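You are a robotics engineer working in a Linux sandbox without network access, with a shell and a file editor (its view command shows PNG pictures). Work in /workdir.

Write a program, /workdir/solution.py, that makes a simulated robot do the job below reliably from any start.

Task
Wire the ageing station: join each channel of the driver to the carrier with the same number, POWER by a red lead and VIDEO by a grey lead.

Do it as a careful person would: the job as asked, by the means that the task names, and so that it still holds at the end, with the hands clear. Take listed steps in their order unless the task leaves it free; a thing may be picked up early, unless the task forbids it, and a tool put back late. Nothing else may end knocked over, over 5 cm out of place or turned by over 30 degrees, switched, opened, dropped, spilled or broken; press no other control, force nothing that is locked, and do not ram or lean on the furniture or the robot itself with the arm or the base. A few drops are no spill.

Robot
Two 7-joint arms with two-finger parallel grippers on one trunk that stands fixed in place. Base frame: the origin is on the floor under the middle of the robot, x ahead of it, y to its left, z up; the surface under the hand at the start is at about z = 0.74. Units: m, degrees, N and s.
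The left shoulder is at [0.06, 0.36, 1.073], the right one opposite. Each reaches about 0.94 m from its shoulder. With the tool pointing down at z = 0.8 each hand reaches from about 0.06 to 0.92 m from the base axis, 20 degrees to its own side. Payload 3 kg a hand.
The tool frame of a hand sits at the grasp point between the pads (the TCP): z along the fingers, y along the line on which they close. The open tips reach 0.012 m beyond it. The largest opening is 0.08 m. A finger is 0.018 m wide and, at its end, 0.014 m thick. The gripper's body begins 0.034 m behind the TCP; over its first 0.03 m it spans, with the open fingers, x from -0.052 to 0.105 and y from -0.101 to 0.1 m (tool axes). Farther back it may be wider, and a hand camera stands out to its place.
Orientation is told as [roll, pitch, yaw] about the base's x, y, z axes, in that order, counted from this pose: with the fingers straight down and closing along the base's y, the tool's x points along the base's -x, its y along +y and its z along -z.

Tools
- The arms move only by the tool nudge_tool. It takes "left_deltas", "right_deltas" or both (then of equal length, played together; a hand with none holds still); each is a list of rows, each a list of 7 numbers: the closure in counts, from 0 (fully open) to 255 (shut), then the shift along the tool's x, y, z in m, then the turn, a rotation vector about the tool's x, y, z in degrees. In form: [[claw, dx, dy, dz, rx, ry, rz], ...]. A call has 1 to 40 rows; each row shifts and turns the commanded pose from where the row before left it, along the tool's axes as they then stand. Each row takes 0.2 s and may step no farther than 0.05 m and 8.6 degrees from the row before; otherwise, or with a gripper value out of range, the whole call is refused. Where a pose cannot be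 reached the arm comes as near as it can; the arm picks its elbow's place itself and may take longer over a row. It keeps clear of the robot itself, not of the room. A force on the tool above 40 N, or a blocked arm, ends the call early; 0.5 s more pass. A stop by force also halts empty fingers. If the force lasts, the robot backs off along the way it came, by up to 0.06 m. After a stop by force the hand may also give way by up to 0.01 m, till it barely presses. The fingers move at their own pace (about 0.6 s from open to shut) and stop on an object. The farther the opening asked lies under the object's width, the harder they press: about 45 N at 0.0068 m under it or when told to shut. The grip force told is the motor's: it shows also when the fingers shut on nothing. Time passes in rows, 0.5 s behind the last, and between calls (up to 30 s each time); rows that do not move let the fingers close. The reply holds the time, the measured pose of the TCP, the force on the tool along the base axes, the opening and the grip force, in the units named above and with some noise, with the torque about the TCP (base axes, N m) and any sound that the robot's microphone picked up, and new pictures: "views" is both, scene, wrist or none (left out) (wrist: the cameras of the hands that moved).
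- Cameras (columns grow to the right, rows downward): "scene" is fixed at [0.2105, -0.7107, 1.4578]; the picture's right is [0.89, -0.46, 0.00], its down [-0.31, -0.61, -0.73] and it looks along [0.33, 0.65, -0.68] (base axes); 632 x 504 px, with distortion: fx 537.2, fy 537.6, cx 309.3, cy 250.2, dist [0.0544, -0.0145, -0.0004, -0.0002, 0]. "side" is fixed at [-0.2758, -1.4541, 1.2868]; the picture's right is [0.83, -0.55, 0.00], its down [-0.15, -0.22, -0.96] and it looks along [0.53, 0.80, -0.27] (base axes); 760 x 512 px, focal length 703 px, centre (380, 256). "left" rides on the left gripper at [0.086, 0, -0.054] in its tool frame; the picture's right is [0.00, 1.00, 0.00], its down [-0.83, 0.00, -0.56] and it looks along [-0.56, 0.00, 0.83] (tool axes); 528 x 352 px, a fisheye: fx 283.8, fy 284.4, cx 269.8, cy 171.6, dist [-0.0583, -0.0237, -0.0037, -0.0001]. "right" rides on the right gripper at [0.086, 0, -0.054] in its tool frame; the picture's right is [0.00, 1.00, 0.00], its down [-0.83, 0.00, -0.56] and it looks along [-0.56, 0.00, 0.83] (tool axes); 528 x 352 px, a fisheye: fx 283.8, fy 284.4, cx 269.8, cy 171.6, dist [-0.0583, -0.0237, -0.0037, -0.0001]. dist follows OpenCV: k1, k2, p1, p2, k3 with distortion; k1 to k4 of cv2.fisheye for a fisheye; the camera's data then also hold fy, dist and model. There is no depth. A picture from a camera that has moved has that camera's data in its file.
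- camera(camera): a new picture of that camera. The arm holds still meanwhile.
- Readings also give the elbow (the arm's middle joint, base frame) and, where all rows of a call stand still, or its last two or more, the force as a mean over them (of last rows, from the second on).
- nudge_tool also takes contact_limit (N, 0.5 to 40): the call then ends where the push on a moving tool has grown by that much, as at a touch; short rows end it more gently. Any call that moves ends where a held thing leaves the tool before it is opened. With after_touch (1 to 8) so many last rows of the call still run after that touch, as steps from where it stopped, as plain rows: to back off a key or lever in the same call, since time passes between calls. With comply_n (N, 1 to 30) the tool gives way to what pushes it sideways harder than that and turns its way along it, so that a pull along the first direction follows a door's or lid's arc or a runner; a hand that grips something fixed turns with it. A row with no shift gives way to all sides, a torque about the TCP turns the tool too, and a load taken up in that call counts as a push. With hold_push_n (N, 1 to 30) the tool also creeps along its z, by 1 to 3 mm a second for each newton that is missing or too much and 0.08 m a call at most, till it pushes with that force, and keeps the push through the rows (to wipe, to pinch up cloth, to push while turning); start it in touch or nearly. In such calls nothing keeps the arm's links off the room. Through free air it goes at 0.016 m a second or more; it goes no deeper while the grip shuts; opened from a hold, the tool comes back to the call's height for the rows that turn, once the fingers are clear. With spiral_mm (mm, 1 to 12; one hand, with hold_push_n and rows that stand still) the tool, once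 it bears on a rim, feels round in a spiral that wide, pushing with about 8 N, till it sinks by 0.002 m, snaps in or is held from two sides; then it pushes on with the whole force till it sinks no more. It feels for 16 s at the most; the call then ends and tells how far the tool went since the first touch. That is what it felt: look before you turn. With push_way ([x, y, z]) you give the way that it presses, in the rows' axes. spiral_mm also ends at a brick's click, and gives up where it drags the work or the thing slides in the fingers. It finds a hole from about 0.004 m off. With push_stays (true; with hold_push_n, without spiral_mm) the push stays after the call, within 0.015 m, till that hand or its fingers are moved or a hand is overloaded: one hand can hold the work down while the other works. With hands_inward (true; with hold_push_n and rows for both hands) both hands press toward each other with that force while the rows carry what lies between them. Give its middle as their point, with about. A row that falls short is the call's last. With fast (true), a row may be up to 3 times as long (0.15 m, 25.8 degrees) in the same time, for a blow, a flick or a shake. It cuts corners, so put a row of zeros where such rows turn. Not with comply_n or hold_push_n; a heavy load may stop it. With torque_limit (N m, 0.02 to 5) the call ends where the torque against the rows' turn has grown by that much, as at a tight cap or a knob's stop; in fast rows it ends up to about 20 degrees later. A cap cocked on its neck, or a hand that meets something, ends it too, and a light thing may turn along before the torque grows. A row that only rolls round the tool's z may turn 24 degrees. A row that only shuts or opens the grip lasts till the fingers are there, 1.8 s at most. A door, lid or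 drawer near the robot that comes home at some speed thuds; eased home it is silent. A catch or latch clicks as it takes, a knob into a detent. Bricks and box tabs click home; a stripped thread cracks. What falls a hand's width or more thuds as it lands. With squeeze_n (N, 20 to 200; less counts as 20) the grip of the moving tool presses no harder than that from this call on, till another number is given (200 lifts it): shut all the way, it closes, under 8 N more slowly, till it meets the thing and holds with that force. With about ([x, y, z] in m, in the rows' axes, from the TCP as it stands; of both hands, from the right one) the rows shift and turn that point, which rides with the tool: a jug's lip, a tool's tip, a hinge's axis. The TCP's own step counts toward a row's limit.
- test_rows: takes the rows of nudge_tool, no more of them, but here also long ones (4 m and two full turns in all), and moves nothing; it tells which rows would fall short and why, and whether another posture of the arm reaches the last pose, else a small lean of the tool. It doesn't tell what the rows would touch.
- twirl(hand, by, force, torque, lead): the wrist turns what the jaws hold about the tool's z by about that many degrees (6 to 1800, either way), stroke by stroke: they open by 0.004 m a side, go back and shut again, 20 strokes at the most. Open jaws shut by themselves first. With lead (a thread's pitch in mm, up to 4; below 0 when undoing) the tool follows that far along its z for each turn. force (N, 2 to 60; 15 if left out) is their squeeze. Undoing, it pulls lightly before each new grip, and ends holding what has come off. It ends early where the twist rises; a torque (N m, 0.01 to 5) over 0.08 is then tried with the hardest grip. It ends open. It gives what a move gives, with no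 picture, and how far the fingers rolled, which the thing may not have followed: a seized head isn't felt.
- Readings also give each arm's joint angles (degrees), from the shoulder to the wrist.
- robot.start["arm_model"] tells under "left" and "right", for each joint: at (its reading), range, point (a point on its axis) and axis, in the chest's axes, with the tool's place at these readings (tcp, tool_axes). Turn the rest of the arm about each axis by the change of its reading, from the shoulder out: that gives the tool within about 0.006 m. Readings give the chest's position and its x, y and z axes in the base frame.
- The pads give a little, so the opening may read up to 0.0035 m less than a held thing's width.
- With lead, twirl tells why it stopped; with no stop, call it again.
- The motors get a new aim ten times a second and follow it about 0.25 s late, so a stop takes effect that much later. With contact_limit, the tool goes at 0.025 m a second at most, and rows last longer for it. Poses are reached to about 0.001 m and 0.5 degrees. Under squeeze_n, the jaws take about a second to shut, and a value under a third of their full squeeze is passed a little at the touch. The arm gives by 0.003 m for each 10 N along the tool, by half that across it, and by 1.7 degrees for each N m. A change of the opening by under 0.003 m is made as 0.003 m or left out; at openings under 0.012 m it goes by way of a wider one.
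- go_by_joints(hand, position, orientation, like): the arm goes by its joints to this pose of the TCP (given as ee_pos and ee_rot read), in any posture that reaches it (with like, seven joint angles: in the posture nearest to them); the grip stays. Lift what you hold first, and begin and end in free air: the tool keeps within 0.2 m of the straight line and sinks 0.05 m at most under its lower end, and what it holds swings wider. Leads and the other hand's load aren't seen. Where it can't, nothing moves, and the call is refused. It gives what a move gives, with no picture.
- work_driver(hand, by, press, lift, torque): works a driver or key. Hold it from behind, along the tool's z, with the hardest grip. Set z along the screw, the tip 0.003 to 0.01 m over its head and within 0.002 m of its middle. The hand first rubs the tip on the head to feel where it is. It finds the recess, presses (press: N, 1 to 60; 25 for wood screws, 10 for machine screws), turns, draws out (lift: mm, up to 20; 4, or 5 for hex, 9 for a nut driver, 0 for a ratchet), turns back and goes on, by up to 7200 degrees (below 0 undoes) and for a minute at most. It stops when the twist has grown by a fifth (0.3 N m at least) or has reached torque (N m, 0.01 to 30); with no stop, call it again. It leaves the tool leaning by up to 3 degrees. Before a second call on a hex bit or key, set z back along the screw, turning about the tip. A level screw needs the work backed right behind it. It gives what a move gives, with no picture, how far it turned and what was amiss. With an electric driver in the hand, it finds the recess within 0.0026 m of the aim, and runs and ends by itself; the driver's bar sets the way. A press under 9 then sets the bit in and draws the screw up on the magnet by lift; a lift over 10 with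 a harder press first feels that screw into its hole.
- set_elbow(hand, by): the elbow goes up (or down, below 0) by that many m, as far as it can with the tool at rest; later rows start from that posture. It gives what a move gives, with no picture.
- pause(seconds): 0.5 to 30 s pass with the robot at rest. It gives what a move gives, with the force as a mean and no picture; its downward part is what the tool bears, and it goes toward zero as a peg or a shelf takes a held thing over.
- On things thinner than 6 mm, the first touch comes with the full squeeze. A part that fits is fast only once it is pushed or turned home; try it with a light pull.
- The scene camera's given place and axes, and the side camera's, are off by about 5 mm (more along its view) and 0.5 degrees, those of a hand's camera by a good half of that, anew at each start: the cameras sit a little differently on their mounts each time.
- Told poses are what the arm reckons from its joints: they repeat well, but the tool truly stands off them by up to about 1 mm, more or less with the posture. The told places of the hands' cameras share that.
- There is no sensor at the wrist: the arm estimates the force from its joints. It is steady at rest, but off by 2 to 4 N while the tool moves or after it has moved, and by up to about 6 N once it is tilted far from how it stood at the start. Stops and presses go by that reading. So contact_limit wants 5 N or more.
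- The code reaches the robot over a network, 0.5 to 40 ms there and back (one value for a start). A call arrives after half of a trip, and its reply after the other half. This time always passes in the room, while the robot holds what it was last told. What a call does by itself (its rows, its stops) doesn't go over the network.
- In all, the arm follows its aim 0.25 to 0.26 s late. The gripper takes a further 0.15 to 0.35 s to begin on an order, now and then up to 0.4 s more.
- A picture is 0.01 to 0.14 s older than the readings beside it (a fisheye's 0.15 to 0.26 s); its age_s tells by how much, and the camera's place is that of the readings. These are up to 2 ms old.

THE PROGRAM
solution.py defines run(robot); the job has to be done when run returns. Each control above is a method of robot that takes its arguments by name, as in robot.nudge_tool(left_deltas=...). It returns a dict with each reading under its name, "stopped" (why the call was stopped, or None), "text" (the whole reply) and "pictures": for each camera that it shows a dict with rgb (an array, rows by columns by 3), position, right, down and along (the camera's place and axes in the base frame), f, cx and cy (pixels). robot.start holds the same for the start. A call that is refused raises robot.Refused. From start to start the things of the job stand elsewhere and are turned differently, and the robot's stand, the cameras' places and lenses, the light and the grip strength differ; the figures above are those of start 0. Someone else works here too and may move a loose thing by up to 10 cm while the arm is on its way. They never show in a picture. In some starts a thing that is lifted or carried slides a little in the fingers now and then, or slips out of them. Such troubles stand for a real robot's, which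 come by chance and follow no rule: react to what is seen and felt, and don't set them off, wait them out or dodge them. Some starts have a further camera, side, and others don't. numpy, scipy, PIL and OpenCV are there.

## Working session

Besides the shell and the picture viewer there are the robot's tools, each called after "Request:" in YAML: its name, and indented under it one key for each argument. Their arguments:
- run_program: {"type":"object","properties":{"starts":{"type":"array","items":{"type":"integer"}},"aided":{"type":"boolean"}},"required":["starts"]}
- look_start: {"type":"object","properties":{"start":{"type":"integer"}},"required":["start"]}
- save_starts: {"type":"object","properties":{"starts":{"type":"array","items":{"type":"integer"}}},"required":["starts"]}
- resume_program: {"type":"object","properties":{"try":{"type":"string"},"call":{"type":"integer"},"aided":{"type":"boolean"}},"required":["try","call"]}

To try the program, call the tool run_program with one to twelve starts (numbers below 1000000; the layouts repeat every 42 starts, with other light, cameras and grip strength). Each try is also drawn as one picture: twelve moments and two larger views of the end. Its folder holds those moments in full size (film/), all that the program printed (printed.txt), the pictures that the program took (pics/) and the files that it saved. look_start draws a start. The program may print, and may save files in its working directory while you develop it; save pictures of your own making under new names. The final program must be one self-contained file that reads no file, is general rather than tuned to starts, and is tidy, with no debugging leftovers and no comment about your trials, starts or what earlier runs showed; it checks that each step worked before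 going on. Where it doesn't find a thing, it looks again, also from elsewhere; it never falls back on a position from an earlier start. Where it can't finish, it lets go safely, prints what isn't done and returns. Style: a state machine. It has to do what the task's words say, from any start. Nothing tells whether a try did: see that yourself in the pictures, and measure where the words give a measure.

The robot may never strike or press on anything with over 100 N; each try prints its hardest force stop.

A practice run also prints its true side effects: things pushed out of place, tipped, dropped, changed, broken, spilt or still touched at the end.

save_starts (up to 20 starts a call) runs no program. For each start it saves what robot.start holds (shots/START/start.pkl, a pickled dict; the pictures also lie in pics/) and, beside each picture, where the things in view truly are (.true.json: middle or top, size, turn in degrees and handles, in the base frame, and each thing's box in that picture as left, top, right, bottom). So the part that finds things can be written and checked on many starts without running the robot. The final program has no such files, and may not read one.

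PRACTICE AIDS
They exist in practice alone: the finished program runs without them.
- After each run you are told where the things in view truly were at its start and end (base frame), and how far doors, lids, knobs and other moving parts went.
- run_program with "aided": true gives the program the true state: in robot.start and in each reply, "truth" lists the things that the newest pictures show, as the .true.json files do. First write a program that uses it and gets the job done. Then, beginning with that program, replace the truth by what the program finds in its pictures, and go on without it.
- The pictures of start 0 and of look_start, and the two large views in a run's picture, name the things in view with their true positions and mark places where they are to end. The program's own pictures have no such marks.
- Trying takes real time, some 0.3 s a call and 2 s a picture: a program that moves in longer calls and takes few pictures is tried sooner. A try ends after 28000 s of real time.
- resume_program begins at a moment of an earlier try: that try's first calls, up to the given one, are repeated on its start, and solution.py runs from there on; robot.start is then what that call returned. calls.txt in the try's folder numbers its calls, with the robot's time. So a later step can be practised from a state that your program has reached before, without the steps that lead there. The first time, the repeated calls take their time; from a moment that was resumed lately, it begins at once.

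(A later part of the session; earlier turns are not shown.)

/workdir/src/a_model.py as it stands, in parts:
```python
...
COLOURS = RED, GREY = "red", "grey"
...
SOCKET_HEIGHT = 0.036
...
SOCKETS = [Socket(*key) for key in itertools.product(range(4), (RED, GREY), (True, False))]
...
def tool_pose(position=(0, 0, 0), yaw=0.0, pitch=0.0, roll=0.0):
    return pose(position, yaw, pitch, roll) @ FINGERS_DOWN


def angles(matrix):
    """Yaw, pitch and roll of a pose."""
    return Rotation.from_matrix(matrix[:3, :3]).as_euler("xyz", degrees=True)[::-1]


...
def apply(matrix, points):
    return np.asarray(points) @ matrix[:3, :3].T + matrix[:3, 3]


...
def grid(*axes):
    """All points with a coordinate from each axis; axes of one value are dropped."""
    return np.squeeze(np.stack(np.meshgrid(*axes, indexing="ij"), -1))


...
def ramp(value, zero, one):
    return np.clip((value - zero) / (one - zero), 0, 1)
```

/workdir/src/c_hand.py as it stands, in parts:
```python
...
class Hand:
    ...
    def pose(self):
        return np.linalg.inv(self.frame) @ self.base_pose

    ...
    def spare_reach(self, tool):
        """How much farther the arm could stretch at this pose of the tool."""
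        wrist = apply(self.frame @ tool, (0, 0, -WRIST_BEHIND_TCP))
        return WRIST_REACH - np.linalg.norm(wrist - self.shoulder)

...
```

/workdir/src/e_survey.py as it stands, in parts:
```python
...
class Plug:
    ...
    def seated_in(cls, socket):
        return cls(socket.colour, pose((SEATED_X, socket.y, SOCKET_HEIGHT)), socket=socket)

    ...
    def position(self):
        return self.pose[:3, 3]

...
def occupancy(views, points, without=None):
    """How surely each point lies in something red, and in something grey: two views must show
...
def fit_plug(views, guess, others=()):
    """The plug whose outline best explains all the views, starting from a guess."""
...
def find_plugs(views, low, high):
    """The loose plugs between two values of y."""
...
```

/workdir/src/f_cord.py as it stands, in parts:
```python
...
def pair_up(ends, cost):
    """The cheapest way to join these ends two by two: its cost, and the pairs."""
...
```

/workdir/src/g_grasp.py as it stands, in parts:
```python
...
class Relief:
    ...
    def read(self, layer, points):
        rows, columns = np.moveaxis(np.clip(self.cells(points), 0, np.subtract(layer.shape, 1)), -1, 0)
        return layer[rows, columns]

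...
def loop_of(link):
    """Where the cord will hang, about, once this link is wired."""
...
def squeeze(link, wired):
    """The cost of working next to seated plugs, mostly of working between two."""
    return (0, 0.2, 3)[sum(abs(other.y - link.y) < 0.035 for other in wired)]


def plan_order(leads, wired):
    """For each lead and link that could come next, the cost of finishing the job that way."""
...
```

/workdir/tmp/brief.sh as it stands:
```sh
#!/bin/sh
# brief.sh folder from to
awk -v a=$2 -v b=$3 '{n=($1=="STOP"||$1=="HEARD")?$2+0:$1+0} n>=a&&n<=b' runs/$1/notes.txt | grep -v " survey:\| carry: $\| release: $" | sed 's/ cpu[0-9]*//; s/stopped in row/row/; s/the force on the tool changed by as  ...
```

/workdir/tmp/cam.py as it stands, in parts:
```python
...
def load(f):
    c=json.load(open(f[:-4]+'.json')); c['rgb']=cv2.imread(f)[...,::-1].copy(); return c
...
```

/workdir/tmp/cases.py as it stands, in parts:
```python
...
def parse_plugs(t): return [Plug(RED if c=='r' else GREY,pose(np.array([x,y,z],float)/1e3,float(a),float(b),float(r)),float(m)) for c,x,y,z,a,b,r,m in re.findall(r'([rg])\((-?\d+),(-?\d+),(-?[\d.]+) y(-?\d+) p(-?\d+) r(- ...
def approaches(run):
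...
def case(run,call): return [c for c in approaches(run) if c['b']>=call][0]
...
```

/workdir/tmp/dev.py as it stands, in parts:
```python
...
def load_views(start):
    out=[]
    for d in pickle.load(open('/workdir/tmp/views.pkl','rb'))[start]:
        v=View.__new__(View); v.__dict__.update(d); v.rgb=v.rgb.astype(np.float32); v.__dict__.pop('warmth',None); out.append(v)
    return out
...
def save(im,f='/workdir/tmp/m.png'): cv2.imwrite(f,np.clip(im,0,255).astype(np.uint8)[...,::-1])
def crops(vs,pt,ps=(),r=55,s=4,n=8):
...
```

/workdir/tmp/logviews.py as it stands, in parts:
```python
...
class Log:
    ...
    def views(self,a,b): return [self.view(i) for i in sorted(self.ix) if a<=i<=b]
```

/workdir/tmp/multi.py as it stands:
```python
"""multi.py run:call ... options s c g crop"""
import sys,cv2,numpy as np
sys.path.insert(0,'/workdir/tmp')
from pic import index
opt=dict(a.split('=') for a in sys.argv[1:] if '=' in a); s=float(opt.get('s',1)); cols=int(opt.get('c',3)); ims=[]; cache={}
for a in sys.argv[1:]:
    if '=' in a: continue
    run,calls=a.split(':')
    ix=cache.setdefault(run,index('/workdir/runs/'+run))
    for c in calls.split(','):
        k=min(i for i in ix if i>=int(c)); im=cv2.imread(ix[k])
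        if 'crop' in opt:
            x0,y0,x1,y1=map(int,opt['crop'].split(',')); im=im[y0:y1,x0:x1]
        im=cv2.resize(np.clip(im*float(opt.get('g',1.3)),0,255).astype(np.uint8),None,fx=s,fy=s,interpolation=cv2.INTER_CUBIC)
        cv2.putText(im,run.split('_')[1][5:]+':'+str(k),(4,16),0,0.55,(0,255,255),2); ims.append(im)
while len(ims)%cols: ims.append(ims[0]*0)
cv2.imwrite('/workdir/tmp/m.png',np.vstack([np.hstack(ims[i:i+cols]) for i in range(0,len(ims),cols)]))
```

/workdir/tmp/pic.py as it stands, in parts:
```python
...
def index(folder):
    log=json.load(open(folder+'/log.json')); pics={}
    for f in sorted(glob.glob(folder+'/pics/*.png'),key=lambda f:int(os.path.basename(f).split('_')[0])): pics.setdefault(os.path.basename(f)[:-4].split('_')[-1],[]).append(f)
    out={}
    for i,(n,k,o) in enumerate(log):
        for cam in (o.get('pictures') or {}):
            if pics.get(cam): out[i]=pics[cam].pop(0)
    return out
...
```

View /workdir/tmp/m.png

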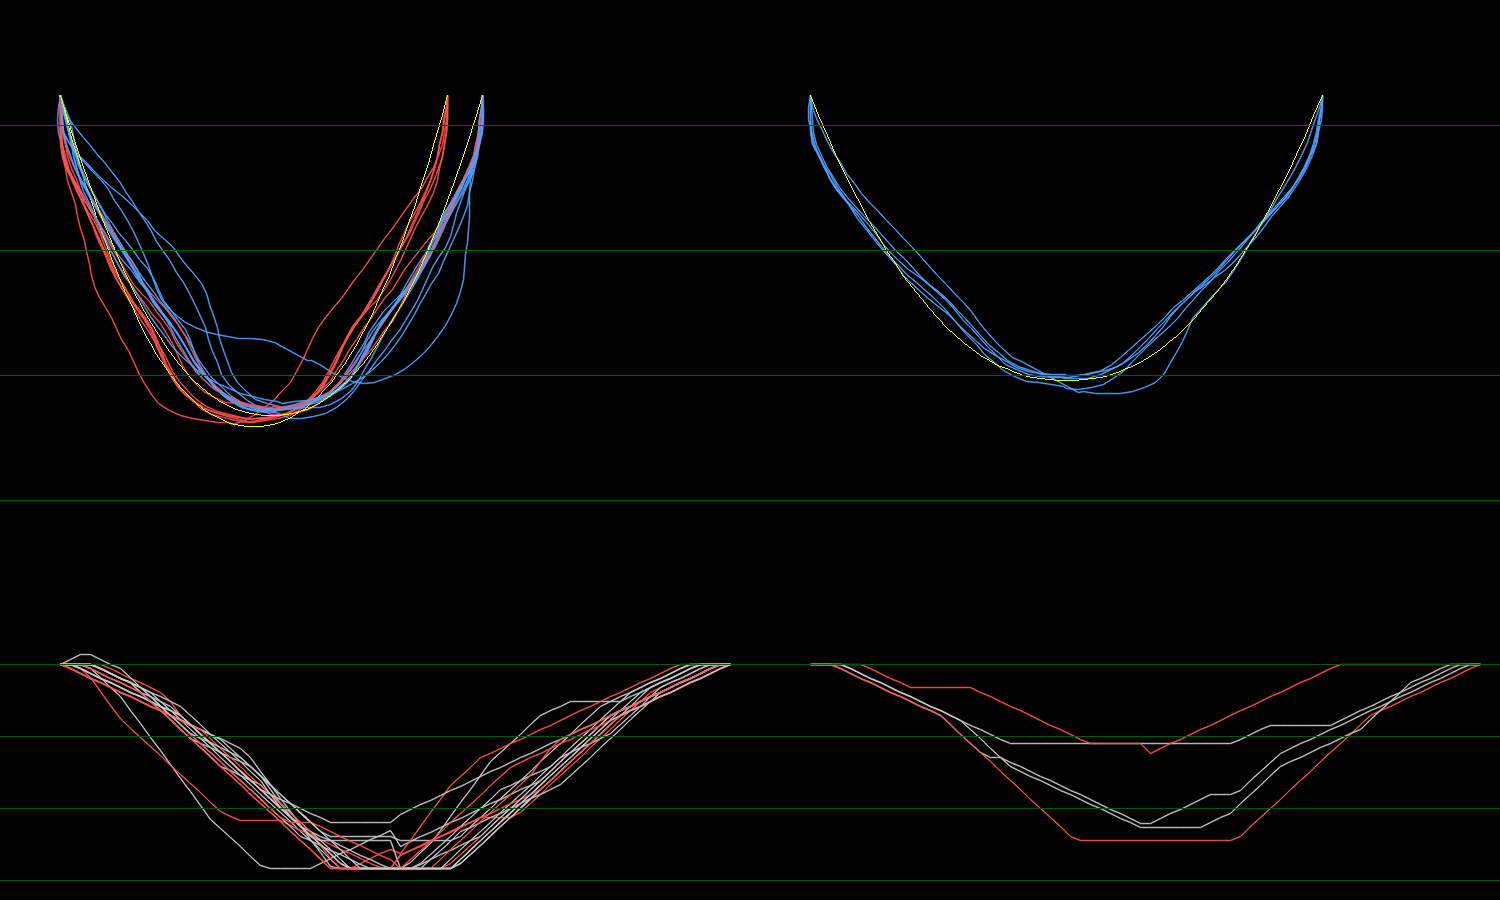

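```bash
cd /workdir; ls shots | tr '\n' ' '; ls shots/5/pics; python - <<'E'
import json
d=json.load(open('/workdir/shots/5/pics/000_scene.true.json'))
print(type(d), (d if isinstance(d,list) else list(d.items()))[:1])
t=d if isinstance(d,list) else d.get('things')
for x in t[:40]: print({k:v for k,v in x.items() if k not in('box',)})
E
```

```text
0 1 10 11 12 13 14 15 16 17 18 19 2 20 21 22 23 24 25 26 27 28 29 3 30 31 32 33 34 35 36 37 38 39 4 40 41 5 6 7 8 9 000_left.json
000_left.png
000_left.true.json
000_right.json
000_right.png
000_right.true.json
000_scene.json
000_scene.png
000_scene.true.json
000_side.json
000_side.png
000_side.true.json
<class 'dict'> [('time_s', 0.0)]
{'name': 'red lead', 'centre': [0.336, 0.264, 0.74], 'corners': [[0.421, 0.264, 0.746], [0.409, 0.308, 0.746], [0.27, 0.262, 0.734], [0.283, 0.228, 0.735]], 'top_z': 0.746}
{'name': 'red plug', 'centre': [0.43, 0.314, 0.746], 'size': [0.012, 0.012, 0.048], 'yaw': -74.0, 'tilt': 90, 'foot_top_z': [0.74, 0.752]}
{'name': 'red plug', 'centre': [0.442, 0.27, 0.746], 'size': [0.012, 0.012, 0.048], 'yaw': -74.0, 'tilt': 90, 'foot_top_z': [0.74, 0.752]}
{'name': 'red lead', 'centre': [0.419, 0.078, 0.745], 'corners': [[0.504, 0.078, 0.747], [0.493, 0.119, 0.746], [0.352, 0.077, 0.742], [0.365, 0.043, 0.743]], 'top_z': 0.747}
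{'name': 'red plug', 'centre': [0.514, 0.124, 0.746], 'size': [0.012, 0.012, 0.048], 'yaw': -77.0, 'tilt': 89, 'foot_top_z': [0.74, 0.752]}
{'name': 'red plug', 'centre': [0.525, 0.084, 0.746], 'size': [0.012, 0.012, 0.048], 'yaw': -75.0, 'tilt': 89, 'foot_top_z': [0.74, 0.753]}
{'name': 'red lead', 'centre': [0.412, -0.087, 0.743], 'corners': [[0.497, -0.082, 0.746], [0.482, -0.039, 0.746], [0.345, -0.092, 0.742], [0.36, -0.125, 0.742]], 'top_z': 0.746}
{'name': 'red plug', 'centre': [0.502, -0.031, 0.746], 'size': [0.012, 0.012, 0.048], 'yaw': -71.0, 'tilt': 90, 'foot_top_z': [0.74, 0.752]}
{'name': 'red plug', 'centre': [0.517, -0.075, 0.746], 'size': [0.012, 0.012, 0.048], 'yaw': -71.0, 'tilt': 90, 'foot_top_z': [0.74, 0.752]}
{'name': 'red lead', 'centre': [0.415, -0.263, 0.743], 'corners': [[0.499, -0.272, 0.746], [0.492, -0.226, 0.746], [0.348, -0.257, 0.742], [0.357, -0.292, 0.742]], 'top_z': 0.746}
{'name': 'red plug', 'centre': [0.513, -0.223, 0.746], 'size': [0.012, 0.012, 0.048], 'yaw': -81.0, 'tilt': 90, 'foot_top_z': [0.74, 0.752]}
{'name': 'red plug', 'centre': [0.521, -0.268, 0.746], 'size': [0.012, 0.012, 0.048], 'yaw': -81.0, 'tilt': 90, 'foot_top_z': [0.74, 0.752]}
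{'name': 'grey lead', 'centre': [0.491, 0.114, 0.743], 'corners': [[0.574, 0.133, 0.746], [0.551, 0.174, 0.746], [0.427, 0.096, 0.742], [0.447, 0.066, 0.742]], 'top_z': 0.746}
{'name': 'grey plug', 'centre': [0.572, 0.184, 0.746], 'size': [0.016, 0.012, 0.051], 'yaw': -64.0, 'tilt': 90, 'foot_top_z': [0.74, 0.752]}
{'name': 'grey plug', 'centre': [0.595, 0.144, 0.746], 'size': [0.016, 0.012, 0.051], 'yaw': -61.0, 'tilt': 90, 'foot_top_z': [0.74, 0.752]}
{'name': 'grey lead', 'centre': [0.492, 0.045, 0.743], 'corners': [[0.57, 0.034, 0.746], [0.574, 0.08, 0.746], [0.426, 0.048, 0.742], [0.434, 0.012, 0.742]], 'top_z': 0.746}
```

```bash
cd /workdir; cat > tmp/layouts.py <<'E'
exec(open('/workdir/tmp/dev.py').read())
out={}
for s in range(42):
    leads={}; drv=None
    for f in glob.glob(f'/workdir/shots/{s}/pics/*.true.json'):
        T=json.load(open(f))['things']
        for i,t in enumerate(T):
            if 'driver' in t['name'] and 'socket' not in t['name'] and drv is None and 'size' in t and max(t['size'])>0.2: drv=t
            if t['name'].endswith(' lead') and len(T)>i+2 and all(u['name']==t['name'][:-4]+'plug' for u in T[i+1:i+3]): leads[tuple(t['centre'])]=T[i+1:i+3]
    o=np.array([drv['centre'][0]-0.055,drv['centre'][1],0.74]); L=[]
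    for c,ps in leads.items():
        L.append([(p['name'].split()[0],pose(np.array(p['centre'])-o,p['yaw']+90)) for p in ps])
    out[s]=L
    if len(L)!=8: print(s,len(L))
print(drv)
pickle.dump(out,open('/workdir/tmp/layouts.pkl','wb'))
for L in out[5]: print([(c,(m[:2,3]*1e3).round(),angles(m)[0].round()) for c,m in L])
E
python tmp/layouts.py
```

```text
Traceback (most recent call last):
  File "/workdir/tmp/layouts.py", line 10, in <module>
    o=np.array([drv['centre'][0]-0.055,drv['centre'][1],0.74]); L=[]
                ~~~^^^^^^^^^^
TypeError: 'NoneType' object is not subscriptable
```

```bash
cd /workdir; python - <<'E'
import json,glob
for f in glob.glob('/workdir/shots/0/pics/*.true.json'):
    T=json.load(open(f))['things']; print(f,len(T),sorted({t['name'] for t in T}))
    for t in T:
        if 'lead' not in t['name'] and 'plug' not in t['name'] and 'left' in f: print('   ',{k:v for k,v in t.items() if k!='box'})
E
```

```text
/workdir/shots/0/pics/000_side.true.json 16 ['grey lead', 'grey plug', 'red lead', 'red plug']
/workdir/shots/0/pics/000_scene.true.json 16 ['grey lead', 'grey plug', 'red lead', 'red plug']
/workdir/shots/0/pics/000_right.true.json 16 ['grey lead', 'grey plug', 'red lead', 'red plug']
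/workdir/shots/0/pics/000_left.true.json 16 ['grey lead', 'grey plug', 'red lead', 'red plug']
```

```bash
cd /workdir; cat > tmp/layouts.py <<'E'
exec(open('/workdir/tmp/cases.py').read())
out={}
for f in sorted(glob.glob('/workdir/runs/*/notes.txt')):
    for l in open(f):
        if ' overview: 16+0' in l: out[int(f.split('start')[1].split('/')[0])%42]=parse_plugs(l); break
V=pickle.load(open('/workdir/tmp/views.pkl','rb')); print(sorted(out),sorted(V))
for s in V:
    if s not in out:
        ps=find_plugs(load_views(s),-0.5,0.5); print(s,len(ps))
        if len(ps)==16: out[s]=ps
res={}
for s,ps in out.items():
    leads=[pair for c in COLOURS for pair in pair_up([p for p in ps if p.colour==c],lambda a,b:np.linalg.norm(a.position-b.position)*100)[1]]
    res[s]=[[(p.colour,p.pose) for p in l] for l in leads]
pickle.dump(res,open('/workdir/tmp/layouts.pkl','wb')); print(sorted(res))
E
python tmp/layouts.py
```

```text
[0, 1, 2, 3, 4, 5, 7, 11] [0, 3, 11, 25, 36, 38, 39]
25 16
36 16
38 16
39 16
[0, 1, 2, 3, 4, 5, 7, 11, 25, 36, 38, 39]
```

```bash
cd /workdir; cat > tmp/t10.py <<'E'
exec(open('/workdir/tmp/dev.py').read())
sk=lambda s:('D' if s.on_driver else 'C') + str(s.channel + 1) + s.colour[0]
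def clearance(plug,link):
    loop=loop_of(link); return np.linalg.norm(loop-(plug.position[:2]-0.002*plug.pose[:2,0]),axis=1).min()
if len(sys.argv)>1: exec(open(sys.argv[1]).read())
tot=[]
for s,L in sorted(pickle.load(open('/workdir/tmp/layouts.pkl','rb')).items()):
    leads=[tuple(Plug(*p) for p in l) for l in L]; wired=[]; txt=[]; t=time.time()
    while leads:
        o=plan_order(leads,wired); lead,link=min(o,key=o.get); _,p,sock=first_move(lead,link); q=lead[lead[0] is p]
        cl=[min([clearance(x,w) for w in wired]+[0.099]) for x in (p,q)]; own=abs(sock.y-q.position[1])
        tot+=[min(cl[0],1),min(cl[1],own)]
        txt.append('%d>%s'%(np.mean([x.position[1] for x in lead])*1e3,sk(sock))+''.join('[%s%d]'%(n,v*1e3) for n,v in zip('abo',cl+[own]) if v<0.032)+'S'*(squeeze(link,wired)>1))
        leads.remove(lead); wired.append(link)
    print(s,' '.join(txt))
tot=np.array(tot); print([(tot<x).sum() for x in (0.012,0.02,0.028,0.04)],len(tot))
E
python tmp/t10.py
cat > tmp/v1.py <<'E'
def burial(plug, link):
    d=clearance(plug,link)
    beside = min(abs(plug.position[1] - socket.y) for socket in (link, link.mate))
    return 10*ramp(d,0.04,0.008)**2 + 3 * ramp(plug.position[0], -0.07, -0.05) * ramp(beside, 0.055, 0.04)
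def first_move(lead, link):
    leftward = sum(plug.pose[:3, 1] for plug in lead) + (0, 0.5, 0)
    plugs = sorted(lead, key=lambda plug: plug.position @ leftward)
    moves = list(zip(plugs, sorted((link, link.mate), key=lambda socket: socket.y)))
    ways = []
    for side, (plug, socket), (partner, mate) in ((1, *moves), (-1, *moves[::-1])):
        first, second = (np.linalg.norm(p.position[:2] - (-0.04, s.y)) for p, s in ((plug, socket), (partner, mate)))
        crossing = ramp(side * (socket.y - partner.position[1]), -0.07, -0.01)**2
        ways.append(((first / 0.25) ** 4 + (second / 0.3) ** 4 + 10 * crossing, plug, socket))
    return min(ways, key=lambda way: way[0])
E
python tmp/t10.py tmp/v1.py
```

```text
0 217>C1g -149>C3g 129>C2r[a16][b24] 41>D2g[a30][b9] 366>D1r -56>D3r[b12]S -252>C4r -356>D4g
1 -170>C3g -46>D3r[a30][b4] 43>D2g 144>C2r[a7] -251>C4r -343>C4g[o3] 260>C1g 383>D1r
2 139>C2r 54>D2g[a20][b25] -32>D3r 258>C1g 343>C1r[o2] -189>C3g[b4] -245>C4r -371>D4g
3 -154>C3g -57>D3r[a25][b19] -250>C4r[b25] 34>D2g 147>C2r[a9][b25] 235>C1g 376>D1r -343>C4g[o2]
4 -135>C3g -220>C4r -364>D4g -36>D3r[b15] 46>D2g 127>D2r[b6] 232>C1g[b29] 344>D1r
5 -225>C4r -166>C3g -33>D3r[b21] 75>D2g 122>D2r[b5] -350>D4g 182>C1g[a1][b6] 312>C1r
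7 142>C2r 46>D2g[b7] 221>C1g -146>C3g 368>D1r -48>D3r[b5]S -255>C4r -317>C4g[o29]
11 116>D2r -150>C3g -116>D4r -39>D3r[b2] 88>D2g[a9]S 219>C1g[b28] 333>C1r[o12] -361>D4g
25 156>C2r 245>C1g 402>D1r 51>D2g[b5] -62>D3r -130>C3g[a15][b16] -251>C4r -362>D4g
36 -44>D3r 68>D2g 26>C2r 225>C1g[b30] -131>C3g[a6] -228>C4r[b23] 352>D1r -316>C4g[o30]
38 -167>D4r 116>D2r 222>C1g[b5] 340>C1r[o3] 31>D2g[b14] -57>D3r[b29] -173>C3g[b9]S -323>C4g[o23]
39 127>C2r 160>D1g[b27] 267>C1r 36>D2g[b7] -45>D3r -206>C3g[b17][o29] -216>C4r[b26] -398>D4g
[np.int64(22), np.int64(31), np.int64(42), np.int64(66)] 192
0 41>C3g 217>C1g 129>C2r[a16][b24] 366>D1r -149>C2g -56>C3r[a12]S -252>D4r -356>D4g
1 -251>D4r 260>D1g -170>D4g -46>C3r[a29] -343>D3g[a29]S 144>C1r[b30] 43>C2g 383>D2rS
2 -245>D4r 54>C4g 139>C2r 258>D1g 343>D1r -189>C2g -32>C3r -371>D3gS
3 -57>C2r -154>C3g 147>C3r[b31] 34>C2g[a4]S -250>D4r[a25] 235>D1g 376>D1r -343>D4g
4 46>C3g 127>D2r 232>C1g[b29] 344>D1r -135>C2g -36>C3r[a15]S -220>C4r -364>D4g
5 -225>C4r 75>C4g 122>C1r 182>C1g 312>D2r -166>C2g[a19] -33>C3r -350>D3gS
7 46>C1g -48>C2r -146>C3g 142>C3r[a29] -255>D4r 221>D2g[a15]S 368>D1r -317>D4g
11 -150>D4g -39>C4r -361>D3g[a28] 116>C3r 88>D2g -116>C2r[a21] 219>C1g[b28] 333>D1r
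25 156>C3r 51>C2g -62>C2r[a19] -130>C3g[a15][b16] -251>D4r 245>D1g 402>D1r -362>D4g
36 68>D2g -44>C2r 225>C1g[b30] 352>D1r -131>C3g 26>C3rS -228>C4r[b23] -316>D4g
38 -57>C1r -167>D4r -173>D3g 116>C3r 222>C1g 31>C2g 340>D2r[a25]S -323>D4g
39 -216>C4r 127>C1r -206>D4g -45>C3r 160>D1g[a24] 36>C2g 267>D2rS -398>D3gS
[np.int64(1), np.int64(9), np.int64(15), np.int64(35)] 192
```

```bash
cd /workdir; cat > tmp/t11.py <<'E'
exec(open('/workdir/tmp/cases.py').read())
for f in sorted(glob.glob(f'/workdir/runs/{sys.argv[1]}_*/notes.txt')):
    run=f.split('/')[-2]; init=parse_plugs([l for l in open(f) if ' overview:' in l][0]); seen=set(); t=[]
    for c in approaches(run):
        if c['sock'] in seen: continue
        seen.add(c['sock'])
        if c['sock'].mate in c['seated']: continue
        p=c['plug']; q=min([q for q in init if q.colour==p.colour],key=lambda q:np.linalg.norm(q.position-p.position))
        t.append('%d/%d'%(np.linalg.norm(q.position-p.position)*1e3,p.heading-q.heading))
    print(run,' '.join(t))
E
python tmp/t11.py 014
```

```text
014_start0 0/0 1/-1 0/-1 1/0 0/0 1/0 1/0
014_start1 0/0 1/1 1/-1 1/1 0/0 1/-1 0/0 0/0
014_start11 0/0 0/0 2/0 0/0 1/0 0/0 1/0 0/-1
014_start2 0/0 0/0 0/0 0/0 1/-1 0/0 0/0 0/0
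014_start3 1/0 0/1 1/0 1/0 1/0 0/0 1/1 0/0
014_start4 0/0 1/0 1/-1 1/0 0/0 0/0 1/0 1/0
014_start5 0/0 1/-4 0/0 0/0 0/0 1/0 0/5 1/0
014_start7 1/1 0/0 0/0 0/-1 0/0 1/-1 0/0 1/0
```

```bash
cd /workdir; for s in 0 1 3 5; do grep -B2 " overview:" runs/014_start$s/notes.txt | grep " survey:" | sed 's/ cpu[0-9]*//; s/ p-*[0-9]* r-*[0-9]*//g' | cut -c1-330; done
```

```text
237-245 t326 survey: 13+4 r(-43,344,6.7 y-15 m0.72) r(-126,150,6.1 y-24 m0.80) r(-143,108,6.6 y-23 m0.76) g(-64,63,7.9 y15 m0.62) g(-52,19,8.1 y15 m0.63) r(-114,-35,7.7 y26 m0.75) r(-87,-41,8.2 y44 m0.74)
458-466 t679 survey: 10+7 r(-114,-36,6.3 y27 m0.72) r(-87,-41,7.1 y45 m0.73) r(-115,-75,10.0 y-130 m0.45) r(-120,-232,7.0 y32 m0.77) g(-63,-333,7.8 y9 m0.62) g(-61,-378,8.4 y1 m0.60)
580-588 t808 survey: 2+13 r(-106,-221,5.7 y40 m0.77) g(-96,-366,8.1 y9 m0.59)
678-686 t1040 survey: 4+11 g(-122,228,7.3 y-4 m0.65) r(-92,127,6.3 y-30 m0.78)
250-258 t353 survey: 13+4 g(-49,163,8.0 y29 m0.60) r(-128,143,6.7 y13 m0.72) r(-117,103,6.4 y15 m0.86) g(-46,98,7.6 y-3 m0.65) r(-157,89,4.3 y-166 m0.71) g(-50,52,7.8 y-4 m0.66) r(-140,-11,6.5 y18 m0.76) r(-125,-55,6.7 y18 m0.76)
481-489 t696 survey: 9+8 g(-72,203,8.4 y26 m0.64) g(-49,163,8.6 y29 m0.67) r(-128,143,7.5 y12 m0.73) r(-117,103,7.2 y13 m0.86) g(-47,98,8.3 y-4 m0.69) r(-158,88,4.1 y-167 m0.68) g(-51,52,9.0 y-4 m0.65)
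```

```bash
cd /workdir; cat > tmp/t12.py <<'E'
exec(open('/workdir/tmp/cases.py').read())
out=[]
for run,a,b,pt in (('014_start0',237,245,(-0.1,-0.04)),('014_start0',458,466,(-0.115,-0.075)),('014_start1',580,588,(-0.102,-0.32)),('014_start3',678,686,(-0.114,0.243)),('014_start5',250,258,(-0.157,0.089))):
    L=Log('/workdir/runs/'+run,globals()); vs=L.views(a,b)
    y=np.mean([v.position[1] for v in vs]); ps=find_plugs(vs,y-0.2,y+0.2); print(run,a,' '.join(map(pl,ps)))
    im=crops(vs,(*pt,0.006),ps,r=50,s=3); out.append(np.pad(im,((0,0),(0,900-im.shape[1]),(0,0))))
out.append(out[0]*0)
save(np.vstack([np.hstack(out[i:i+2]) for i in (0,2,4)]))
E
python tmp/t12.py
```

```text
014_start0 237 r(-143,108,6.6 y-23 p-2 r-1 m0.76) r(-126,150,6.1 y-24 p0 r-4 m0.80) r(-114,-35,7.7 y26 p-3 r-1 m0.75) r(-87,-41,8.2 y44 p9 r-3 m0.74) r(-43,344,6.7 y-15 p-1 r0 m0.72) g(-64,63,7.9 y15 p-2 r-3 m0.62) g(-52,19,8.1 y15 p-2 r8 m0.63)
014_start0 458 r(-120,-232,7.0 y32 p-1 r-2 m0.77) r(-114,-36,6.3 y27 p1 r3 m0.72) r(-87,-41,7.1 y45 p4 r-4 m0.73) r(-115,-74,9.7 y-130 p1 r-1 m0.44) g(-63,-333,7.8 y9 p0 r-7 m0.62) g(-61,-378,8.3 y1 p-1 r10 m0.60)
014_start1 580 r(-106,-221,5.7 y40 p-2 r-3 m0.77) g(-96,-366,8.1 y9 p-2 r15 m0.59)
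014_start3 678 r(-92,127,6.3 y-30 p-2 r1 m0.78) g(-122,228,7.3 y-4 p-1 r4 m0.65)
014_start5 250 r(-140,-11,6.5 y18 p-1 r0 m0.76) r(-128,143,6.7 y13 p0 r0 m0.72) r(-125,-55,6.7 y18 p-1 r0 m0.76) r(-117,103,6.6 y15 p5 r2 m0.87) r(-158,88,3.7 y-166 p4 r-2 m0.72) g(-50,52,7.8 y-4 p-3 r0 m0.66) g(-49,163,8.0 y29 p-3 r8 m0.60) g(-46,98,7.6 y-3 p-2 r9 m0.65)
```

View /workdir/tmp/m.png

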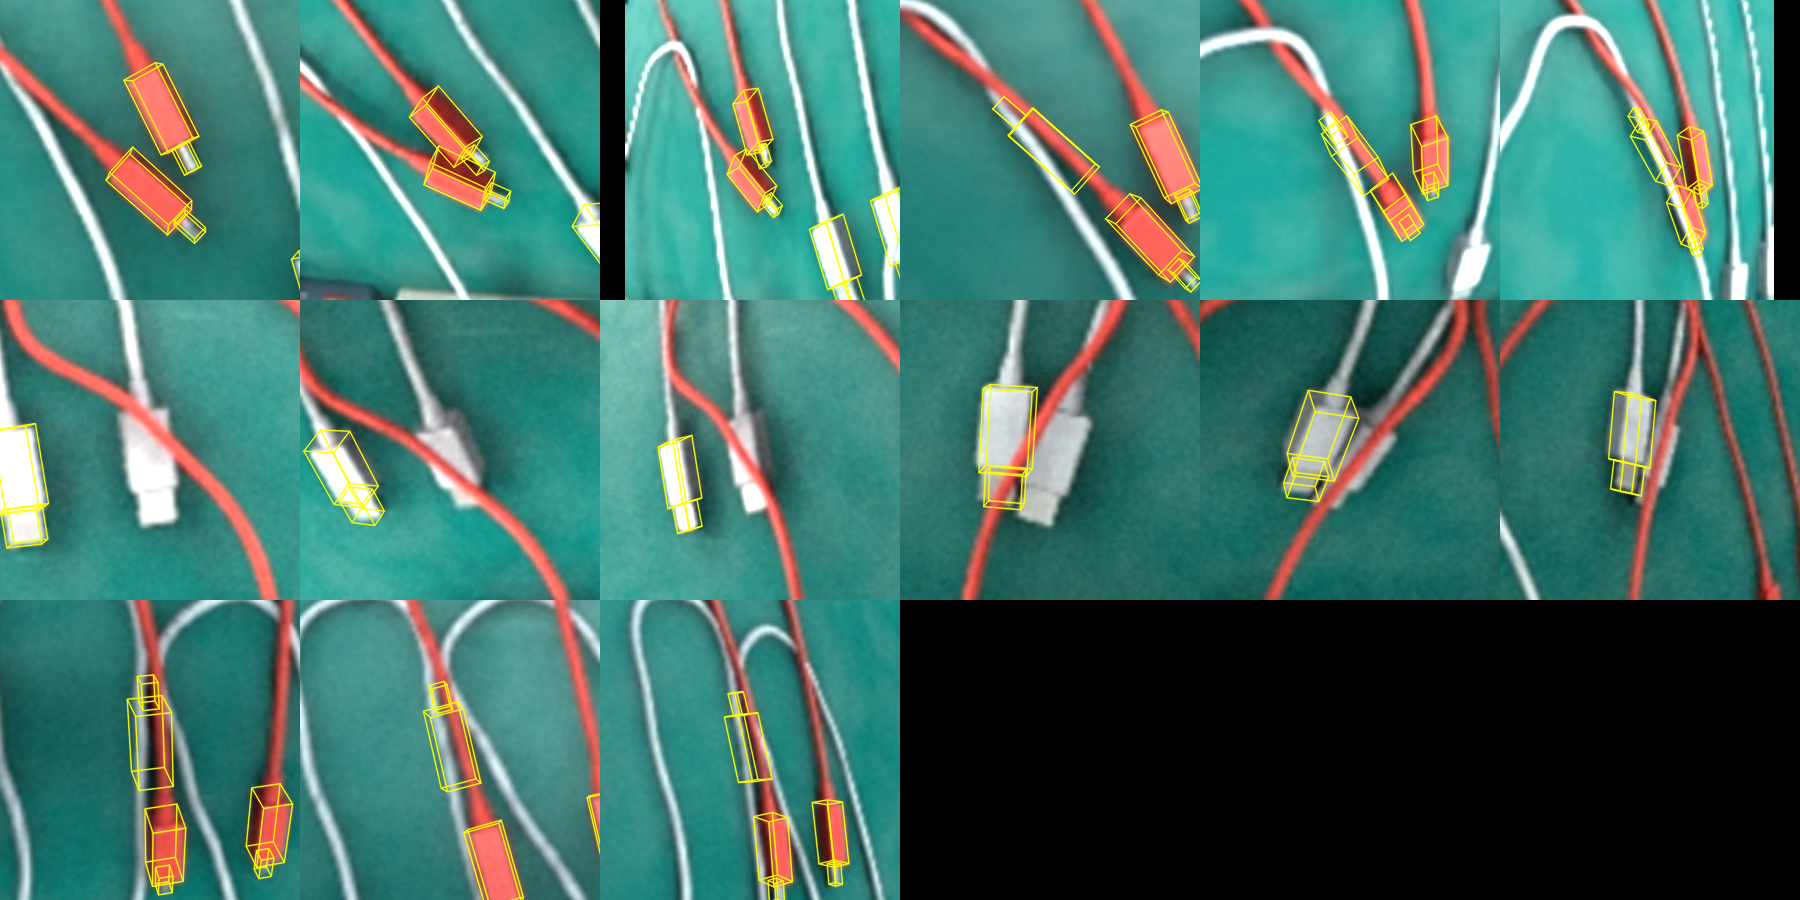

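```bash
cd /workdir; cat > tmp/t13.py <<'E'
exec(open('/workdir/tmp/cases.py').read())
sk=lambda s:('D' if s.on_driver else 'C') + str(s.channel + 1) + s.colour[0]
for run,a,b in (('014_start1',658,688),('014_start3',754,784),('014_start5',558,588),('014_start0',535,566)):
    L=Log('/workdir/runs/'+run,globals()); vs=L.views(a,b); seated=case(run,b)['seated']; t=[]
    off=np.vstack([L.hands['left'].carrier_offsets[:2],L.hands['right'].carrier_offsets[2:]])
    for s in SOCKETS:
        g=Plug.seated_in(s); o=0*off[0] if s.on_driver else off[s.channel]
        near=[v for v in vs if abs(v.position[1]-s.y)<0.22]
        p=fit_plug(near,g); d=(p.position-g.position-o)*1e3
        occ=occupancy(near,apply(g.pose,grid([-0.012,-0.008,-0.004],[-0.003,0.003],[0]).reshape(-1,3)))[:,COLOURS.index(s.colour)].mean()
        t.append('%s%s x%.1f z%.1f m%.2f o%.1f'%(sk(s),'*' if s in seated else ' ',d[0],d[2],p.match,occ))
    print(run,(off[:,:2]*1e3).round(1).tolist()); print('\n'.join(' | '.join(t[i:i+4]) for i in range(0,16,4)))
L=Log('/workdir/runs/014_start7',globals())
for n,h in L.hands.items(): print(n,h.shoulder,h.frame[:3,3],[(sk(s),round(1e3*h.spare_reach(tool_pose((0,s.y,SOCKET_HEIGHT))))) for s in sorted(SOCKETS,key=lambda s:-s.y)])
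E
python tmp/t13.py | sed 's/np.float64//g'
```

```text
014_start1 [[0.0, -0.1], [-0.1, -0.2], [-0.1, -0.0], [-0.4, -0.0]]
D1r* x-0.4 z0.2 m0.51 o0.6 | C1r* x-1.7 z0.0 m0.51 o0.5 | D1g* x-0.4 z0.6 m0.44 o0.3 | C1g* x-0.5 z1.1 m0.54 o0.3
D2r* x-0.7 z0.8 m0.41 o0.3 | C2r* x-2.4 z-0.1 m0.57 o0.6 | D2g* x-0.1 z0.4 m0.40 o0.3 | C2g* x-1.1 z1.8 m0.46 o0.4
D3r* x-0.9 z0.4 m0.38 o0.3 | C3r* x-1.3 z1.3 m0.35 o0.3 | D3g* x-0.1 z1.0 m0.44 o0.3 | C3g* x-0.2 z2.8 m0.37 o0.5
D4r* x-1.3 z0.5 m0.45 o0.3 | C4r* x-0.1 z1.1 m0.46 o0.3 | D4g  x7.4 z3.2 m-3.18 o0.0 | C4g  x7.1 z4.5 m-3.92 o0.0
014_start3 [[0.4, -0.8], [0.1, -0.5], [-0.0, -0.1], [0.2, -0.1]]
D1r  x6.9 z3.0 m-3.18 o0.0 | C1r  x5.1 z5.8 m-3.28 o0.0 | D1g  x5.9 z6.3 m-4.07 o0.0 | C1g  x6.3 z5.4 m-4.10 o0.0
D2r* x-0.8 z1.5 m0.38 o0.4 | C2r* x-1.6 z2.0 m0.39 o0.3 | D2g* x-1.0 z2.2 m0.36 o0.3 | C2g* x-0.9 z2.1 m0.33 o0.4
D3r* x-1.7 z2.3 m0.36 o0.3 | C3r* x-4.1 z1.4 m0.57 o0.4 | D3g* x-1.2 z2.6 m0.37 o0.3 | C3g* x-0.8 z0.5 m0.56 o0.5
D4r* x-2.1 z1.5 m0.41 o0.4 | C4r* x-2.3 z0.9 m0.50 o0.4 | D4g* x-0.9 z1.8 m0.46 o0.3 | C4g* x-0.7 z1.3 m0.46 o0.4
014_start5 [[0.0, 0.5], [0.1, 0.2], [-0.0, 0.0], [0.1, 0.0]]
D1r  x6.7 z3.2 m-3.11 o0.0 | C1r  x5.9 z5.5 m-3.96 o0.0 | D1g  x3.9 z10.1 m-4.49 o0.0 | C1g  x6.2 z5.8 m-4.12 o0.0
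D2r  x5.6 z5.6 m-3.41 o0.0 | C2r  x6.0 z4.5 m-3.96 o0.0 | D2g* x-1.1 z2.3 m0.50 o0.3 | C2g  x5.4 z5.0 m-4.14 o0.0
D3r* x-0.8 z2.6 m0.37 o0.4 | C3r* x-2.0 z2.0 m0.43 o0.7 | D3g* x-0.4 z3.3 m0.38 o0.5 | C3g* x-0.2 z2.4 m0.39 o0.7
D4r* x-1.7 z2.3 m0.44 o0.5 | C4r* x-1.0 z1.7 m0.48 o0.6 | D4g* x-0.2 z2.6 m0.44 o0.6 | C4g* x-0.3 z2.4 m0.43 o0.4
014_start0 [[-0.2, -0.0], [-0.2, -0.1], [0.1, 0.2], [0.2, 0.4]]
D1r* x-1.2 z1.3 m0.48 o0.6 | C1r* x-1.2 z2.1 m0.34 o0.4 | D1g* x-0.5 z1.8 m0.35 o0.3 | C1g* x-0.5 z2.2 m0.43 o0.4
D2r  x5.4 z5.8 m-4.03 o0.0 | C2r  x6.6 z4.8 m-4.42 o0.0 | D2g  x4.4 z7.1 m-5.29 o0.0 | C2g  x6.1 z6.2 m-3.31 o0.0
D3r  x5.6 z5.6 m-4.06 o0.0 | C3r  x7.0 z2.6 m-3.11 o0.0 | D3g* x-0.8 z2.0 m0.48 o0.3 | C3g* x0.0 z1.9 m0.46 o0.4
D4r* x-1.6 z1.9 m0.45 o0.3 | C4r* x-1.5 z1.9 m0.44 o0.3 | D4g  x6.9 z3.3 m-2.88 o0.0 | C4g  x5.9 z5.6 m-4.44 o0.0
left [0.0601 0.3601 1.0732] [ 0.793 -0.021  0.739] [('C1r', 44), ('C1g', 39), ('C2r', 27), ('C2g', 17), ('D1r', -4), ('D1g', -15), ('D2r', -27), ('D2g', -39), ('D3r', -53), ('D3g', -68), ('D4r', -83), ('D4g', -99), ('C3r', -136), ('C3g', -163), ('C4r', -206), ('C4g', -236)]
right [ 0.0601 -0.3599  1.0732] [ 0.7917 -0.0199  0.7388] [('C1r', -207), ('C1g', -178), ('C2r', -137), ('C2g', -111), ('D1r', -76), ('D1g', -61), ('D2r', -47), ('D2g', -33), ('D3r', -21), ('D3g', -9), ('D4r', 2), ('D4g', 11), ('C3r', 28), ('C3g', 37), ('C4r', 45), ('C4g', 47)]
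```

```bash
cd /workdir; grep "overview\|survey" runs/014_start0/notes.txt | head -5 | sed 's/ p-*[0-9]* r-*[0-9]*//g; s/ m0\.[0-9]*//g' | cut -c1-420; ls runs/014_start0; head -c 600 runs/014_start0/printed.txt; sh tmp/brief.sh 014_start0 82 160 160; python tmp/multi.py 014_start0:94,103,124,133,142,245 c=3 s=0.9
```

```text
51-81 t88 cpu14 overview: 16+0 r(-30,389,6.7 y-16) r(-43,344,6.8 y-16) g(-48,240,7.8 y-4) g(-52,194,7.7 y-4) r(-126,151,6.7 y-22) r(-143,108,6.7 y-23) g(-64,63,7.7 y15) g(-52,19,7.8 y15) r(-115,-36,6.7 y25) r(-95,-78,7.2 y26) g(-47,-129,7.9 y-10) g(-53,-169,7.8 y-15) r(-120,-233,6.7 y31) r(-109,-272,6.7 y30) g(-63,-334,7.8 y9) g(-61,-378,8.2 y1)
83-91 t117 cpu4 survey: 16+0 g(-52,19,7.9 y15) r(-115,-36,6.7 y26) r(-95,-79,7.4 y26) g(-47,-129,7.9 y-10) g(-53,-169,8.1 y-15) r(-120,-233,6.5 y32) r(-109,-272,6.5 y30) g(-63,-333,7.8 y9)
122-130 t168 cpu3 survey: 15+1 g(-64,63,8.1 y15) g(-52,19,7.5 y15) r(-114,-36,6.3 y26) r(-95,-80,7.0 y32) g(-47,-129,7.9 y-17) r(-119,-233,5.9 y31) r(-109,-272,6.3 y30)
161-169 t224 cpu3 survey: 14+2 r(-30,389,6.7 y-15) r(-43,344,6.7 y-15) g(-48,240,8.6 y-5) g(-52,194,8.5 y-4) r(-125,150,6.9 y-22) r(-143,108,6.9 y-22) g(-64,63,7.8 y14)
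199-207 t274 cpu4 survey: 13+3 r(-30,389,6.4 y-15) r(-43,344,6.6 y-15) g(-52,194,8.5 y-5) r(-126,150,6.6 y-23) r(-143,108,6.3 y-22) g(-64,63,7.4 y15) g(-52,18,7.5 y14)
calls.txt
film
film.png
log.json
notes.txt
pics
printed.txt
solution.py
Not done: no plug in driver channel 2 POWER.
Not done: no plug in carrier 2 POWER.
Not done: no plug in carrier 3 POWER.
Not done: no plug in driver channel 4 VIDEO.
Not done: no plug in carrier 4 VIDEO.
seated 11 {'overview': 4, 'pick': 16, 'carry': 11, 'pull_free': 8, 'let_go': 13, 'feel': 1}
82-82 t107 choose: right g(-53,-169,7.8 y-15 p-2 r-4 m0.60) -> C3g
92-94 t125 approach: g(-53,-169,7.7 y-15 p-2 r-6 m0.76) grasp (-55.8,-169.1,14.0 y-15.2 p0.0 r0.0) o26 c0.0 s-0
95-101 t133 pick:  w15.1 held (1.7,0.0,-8.2 y0.0 p-0.0 r0.0)
105-107 t143 line_up: -10.0:2 -5.8:1 -3.7:-0 off [-0.7  0. ]
108-117 t150 push: -1.6:0 0.4:2 1.4:6 2.5:10 5.2:7 5.6:11 6.4:14 7.1:18 9.1:18 11.9:16 off [0.1 0. ] SNAP
121-121 t159 rise: 
122-121 t159 choose: right g(-47,-129,7.9 y-10 p-2 r1 m0.70) -> D3g
131-133 t176 approach: g(-47,-128,7.4 y-17 p-2 r-6 m0.76) grasp (-49.2,-128.3,14.0 y-17.3 p0.0 r0.0) o26 c0.0 s-0
134-140 t184 pick:  w15.1 held (1.6,0.0,-8.2 y0.0 p-0.0 r0.0)
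144-146 t196 line_up: -10.2:1 -6.2:2 -3.6:1 off [-0.   0.2]
147-155 t202 push: -1.3:2 0.0:2 1.6:4 2.5:7 4.0:6 6.0:9 6.8:12 7.3:16 10.7:13 off [ 0.5 -0. ] SNAP
159-159 t211 rise: 
160-160 t215 choose: left g(-48,240,7.8 y-4 p-2 r-6 m0.59) -> C1g
```

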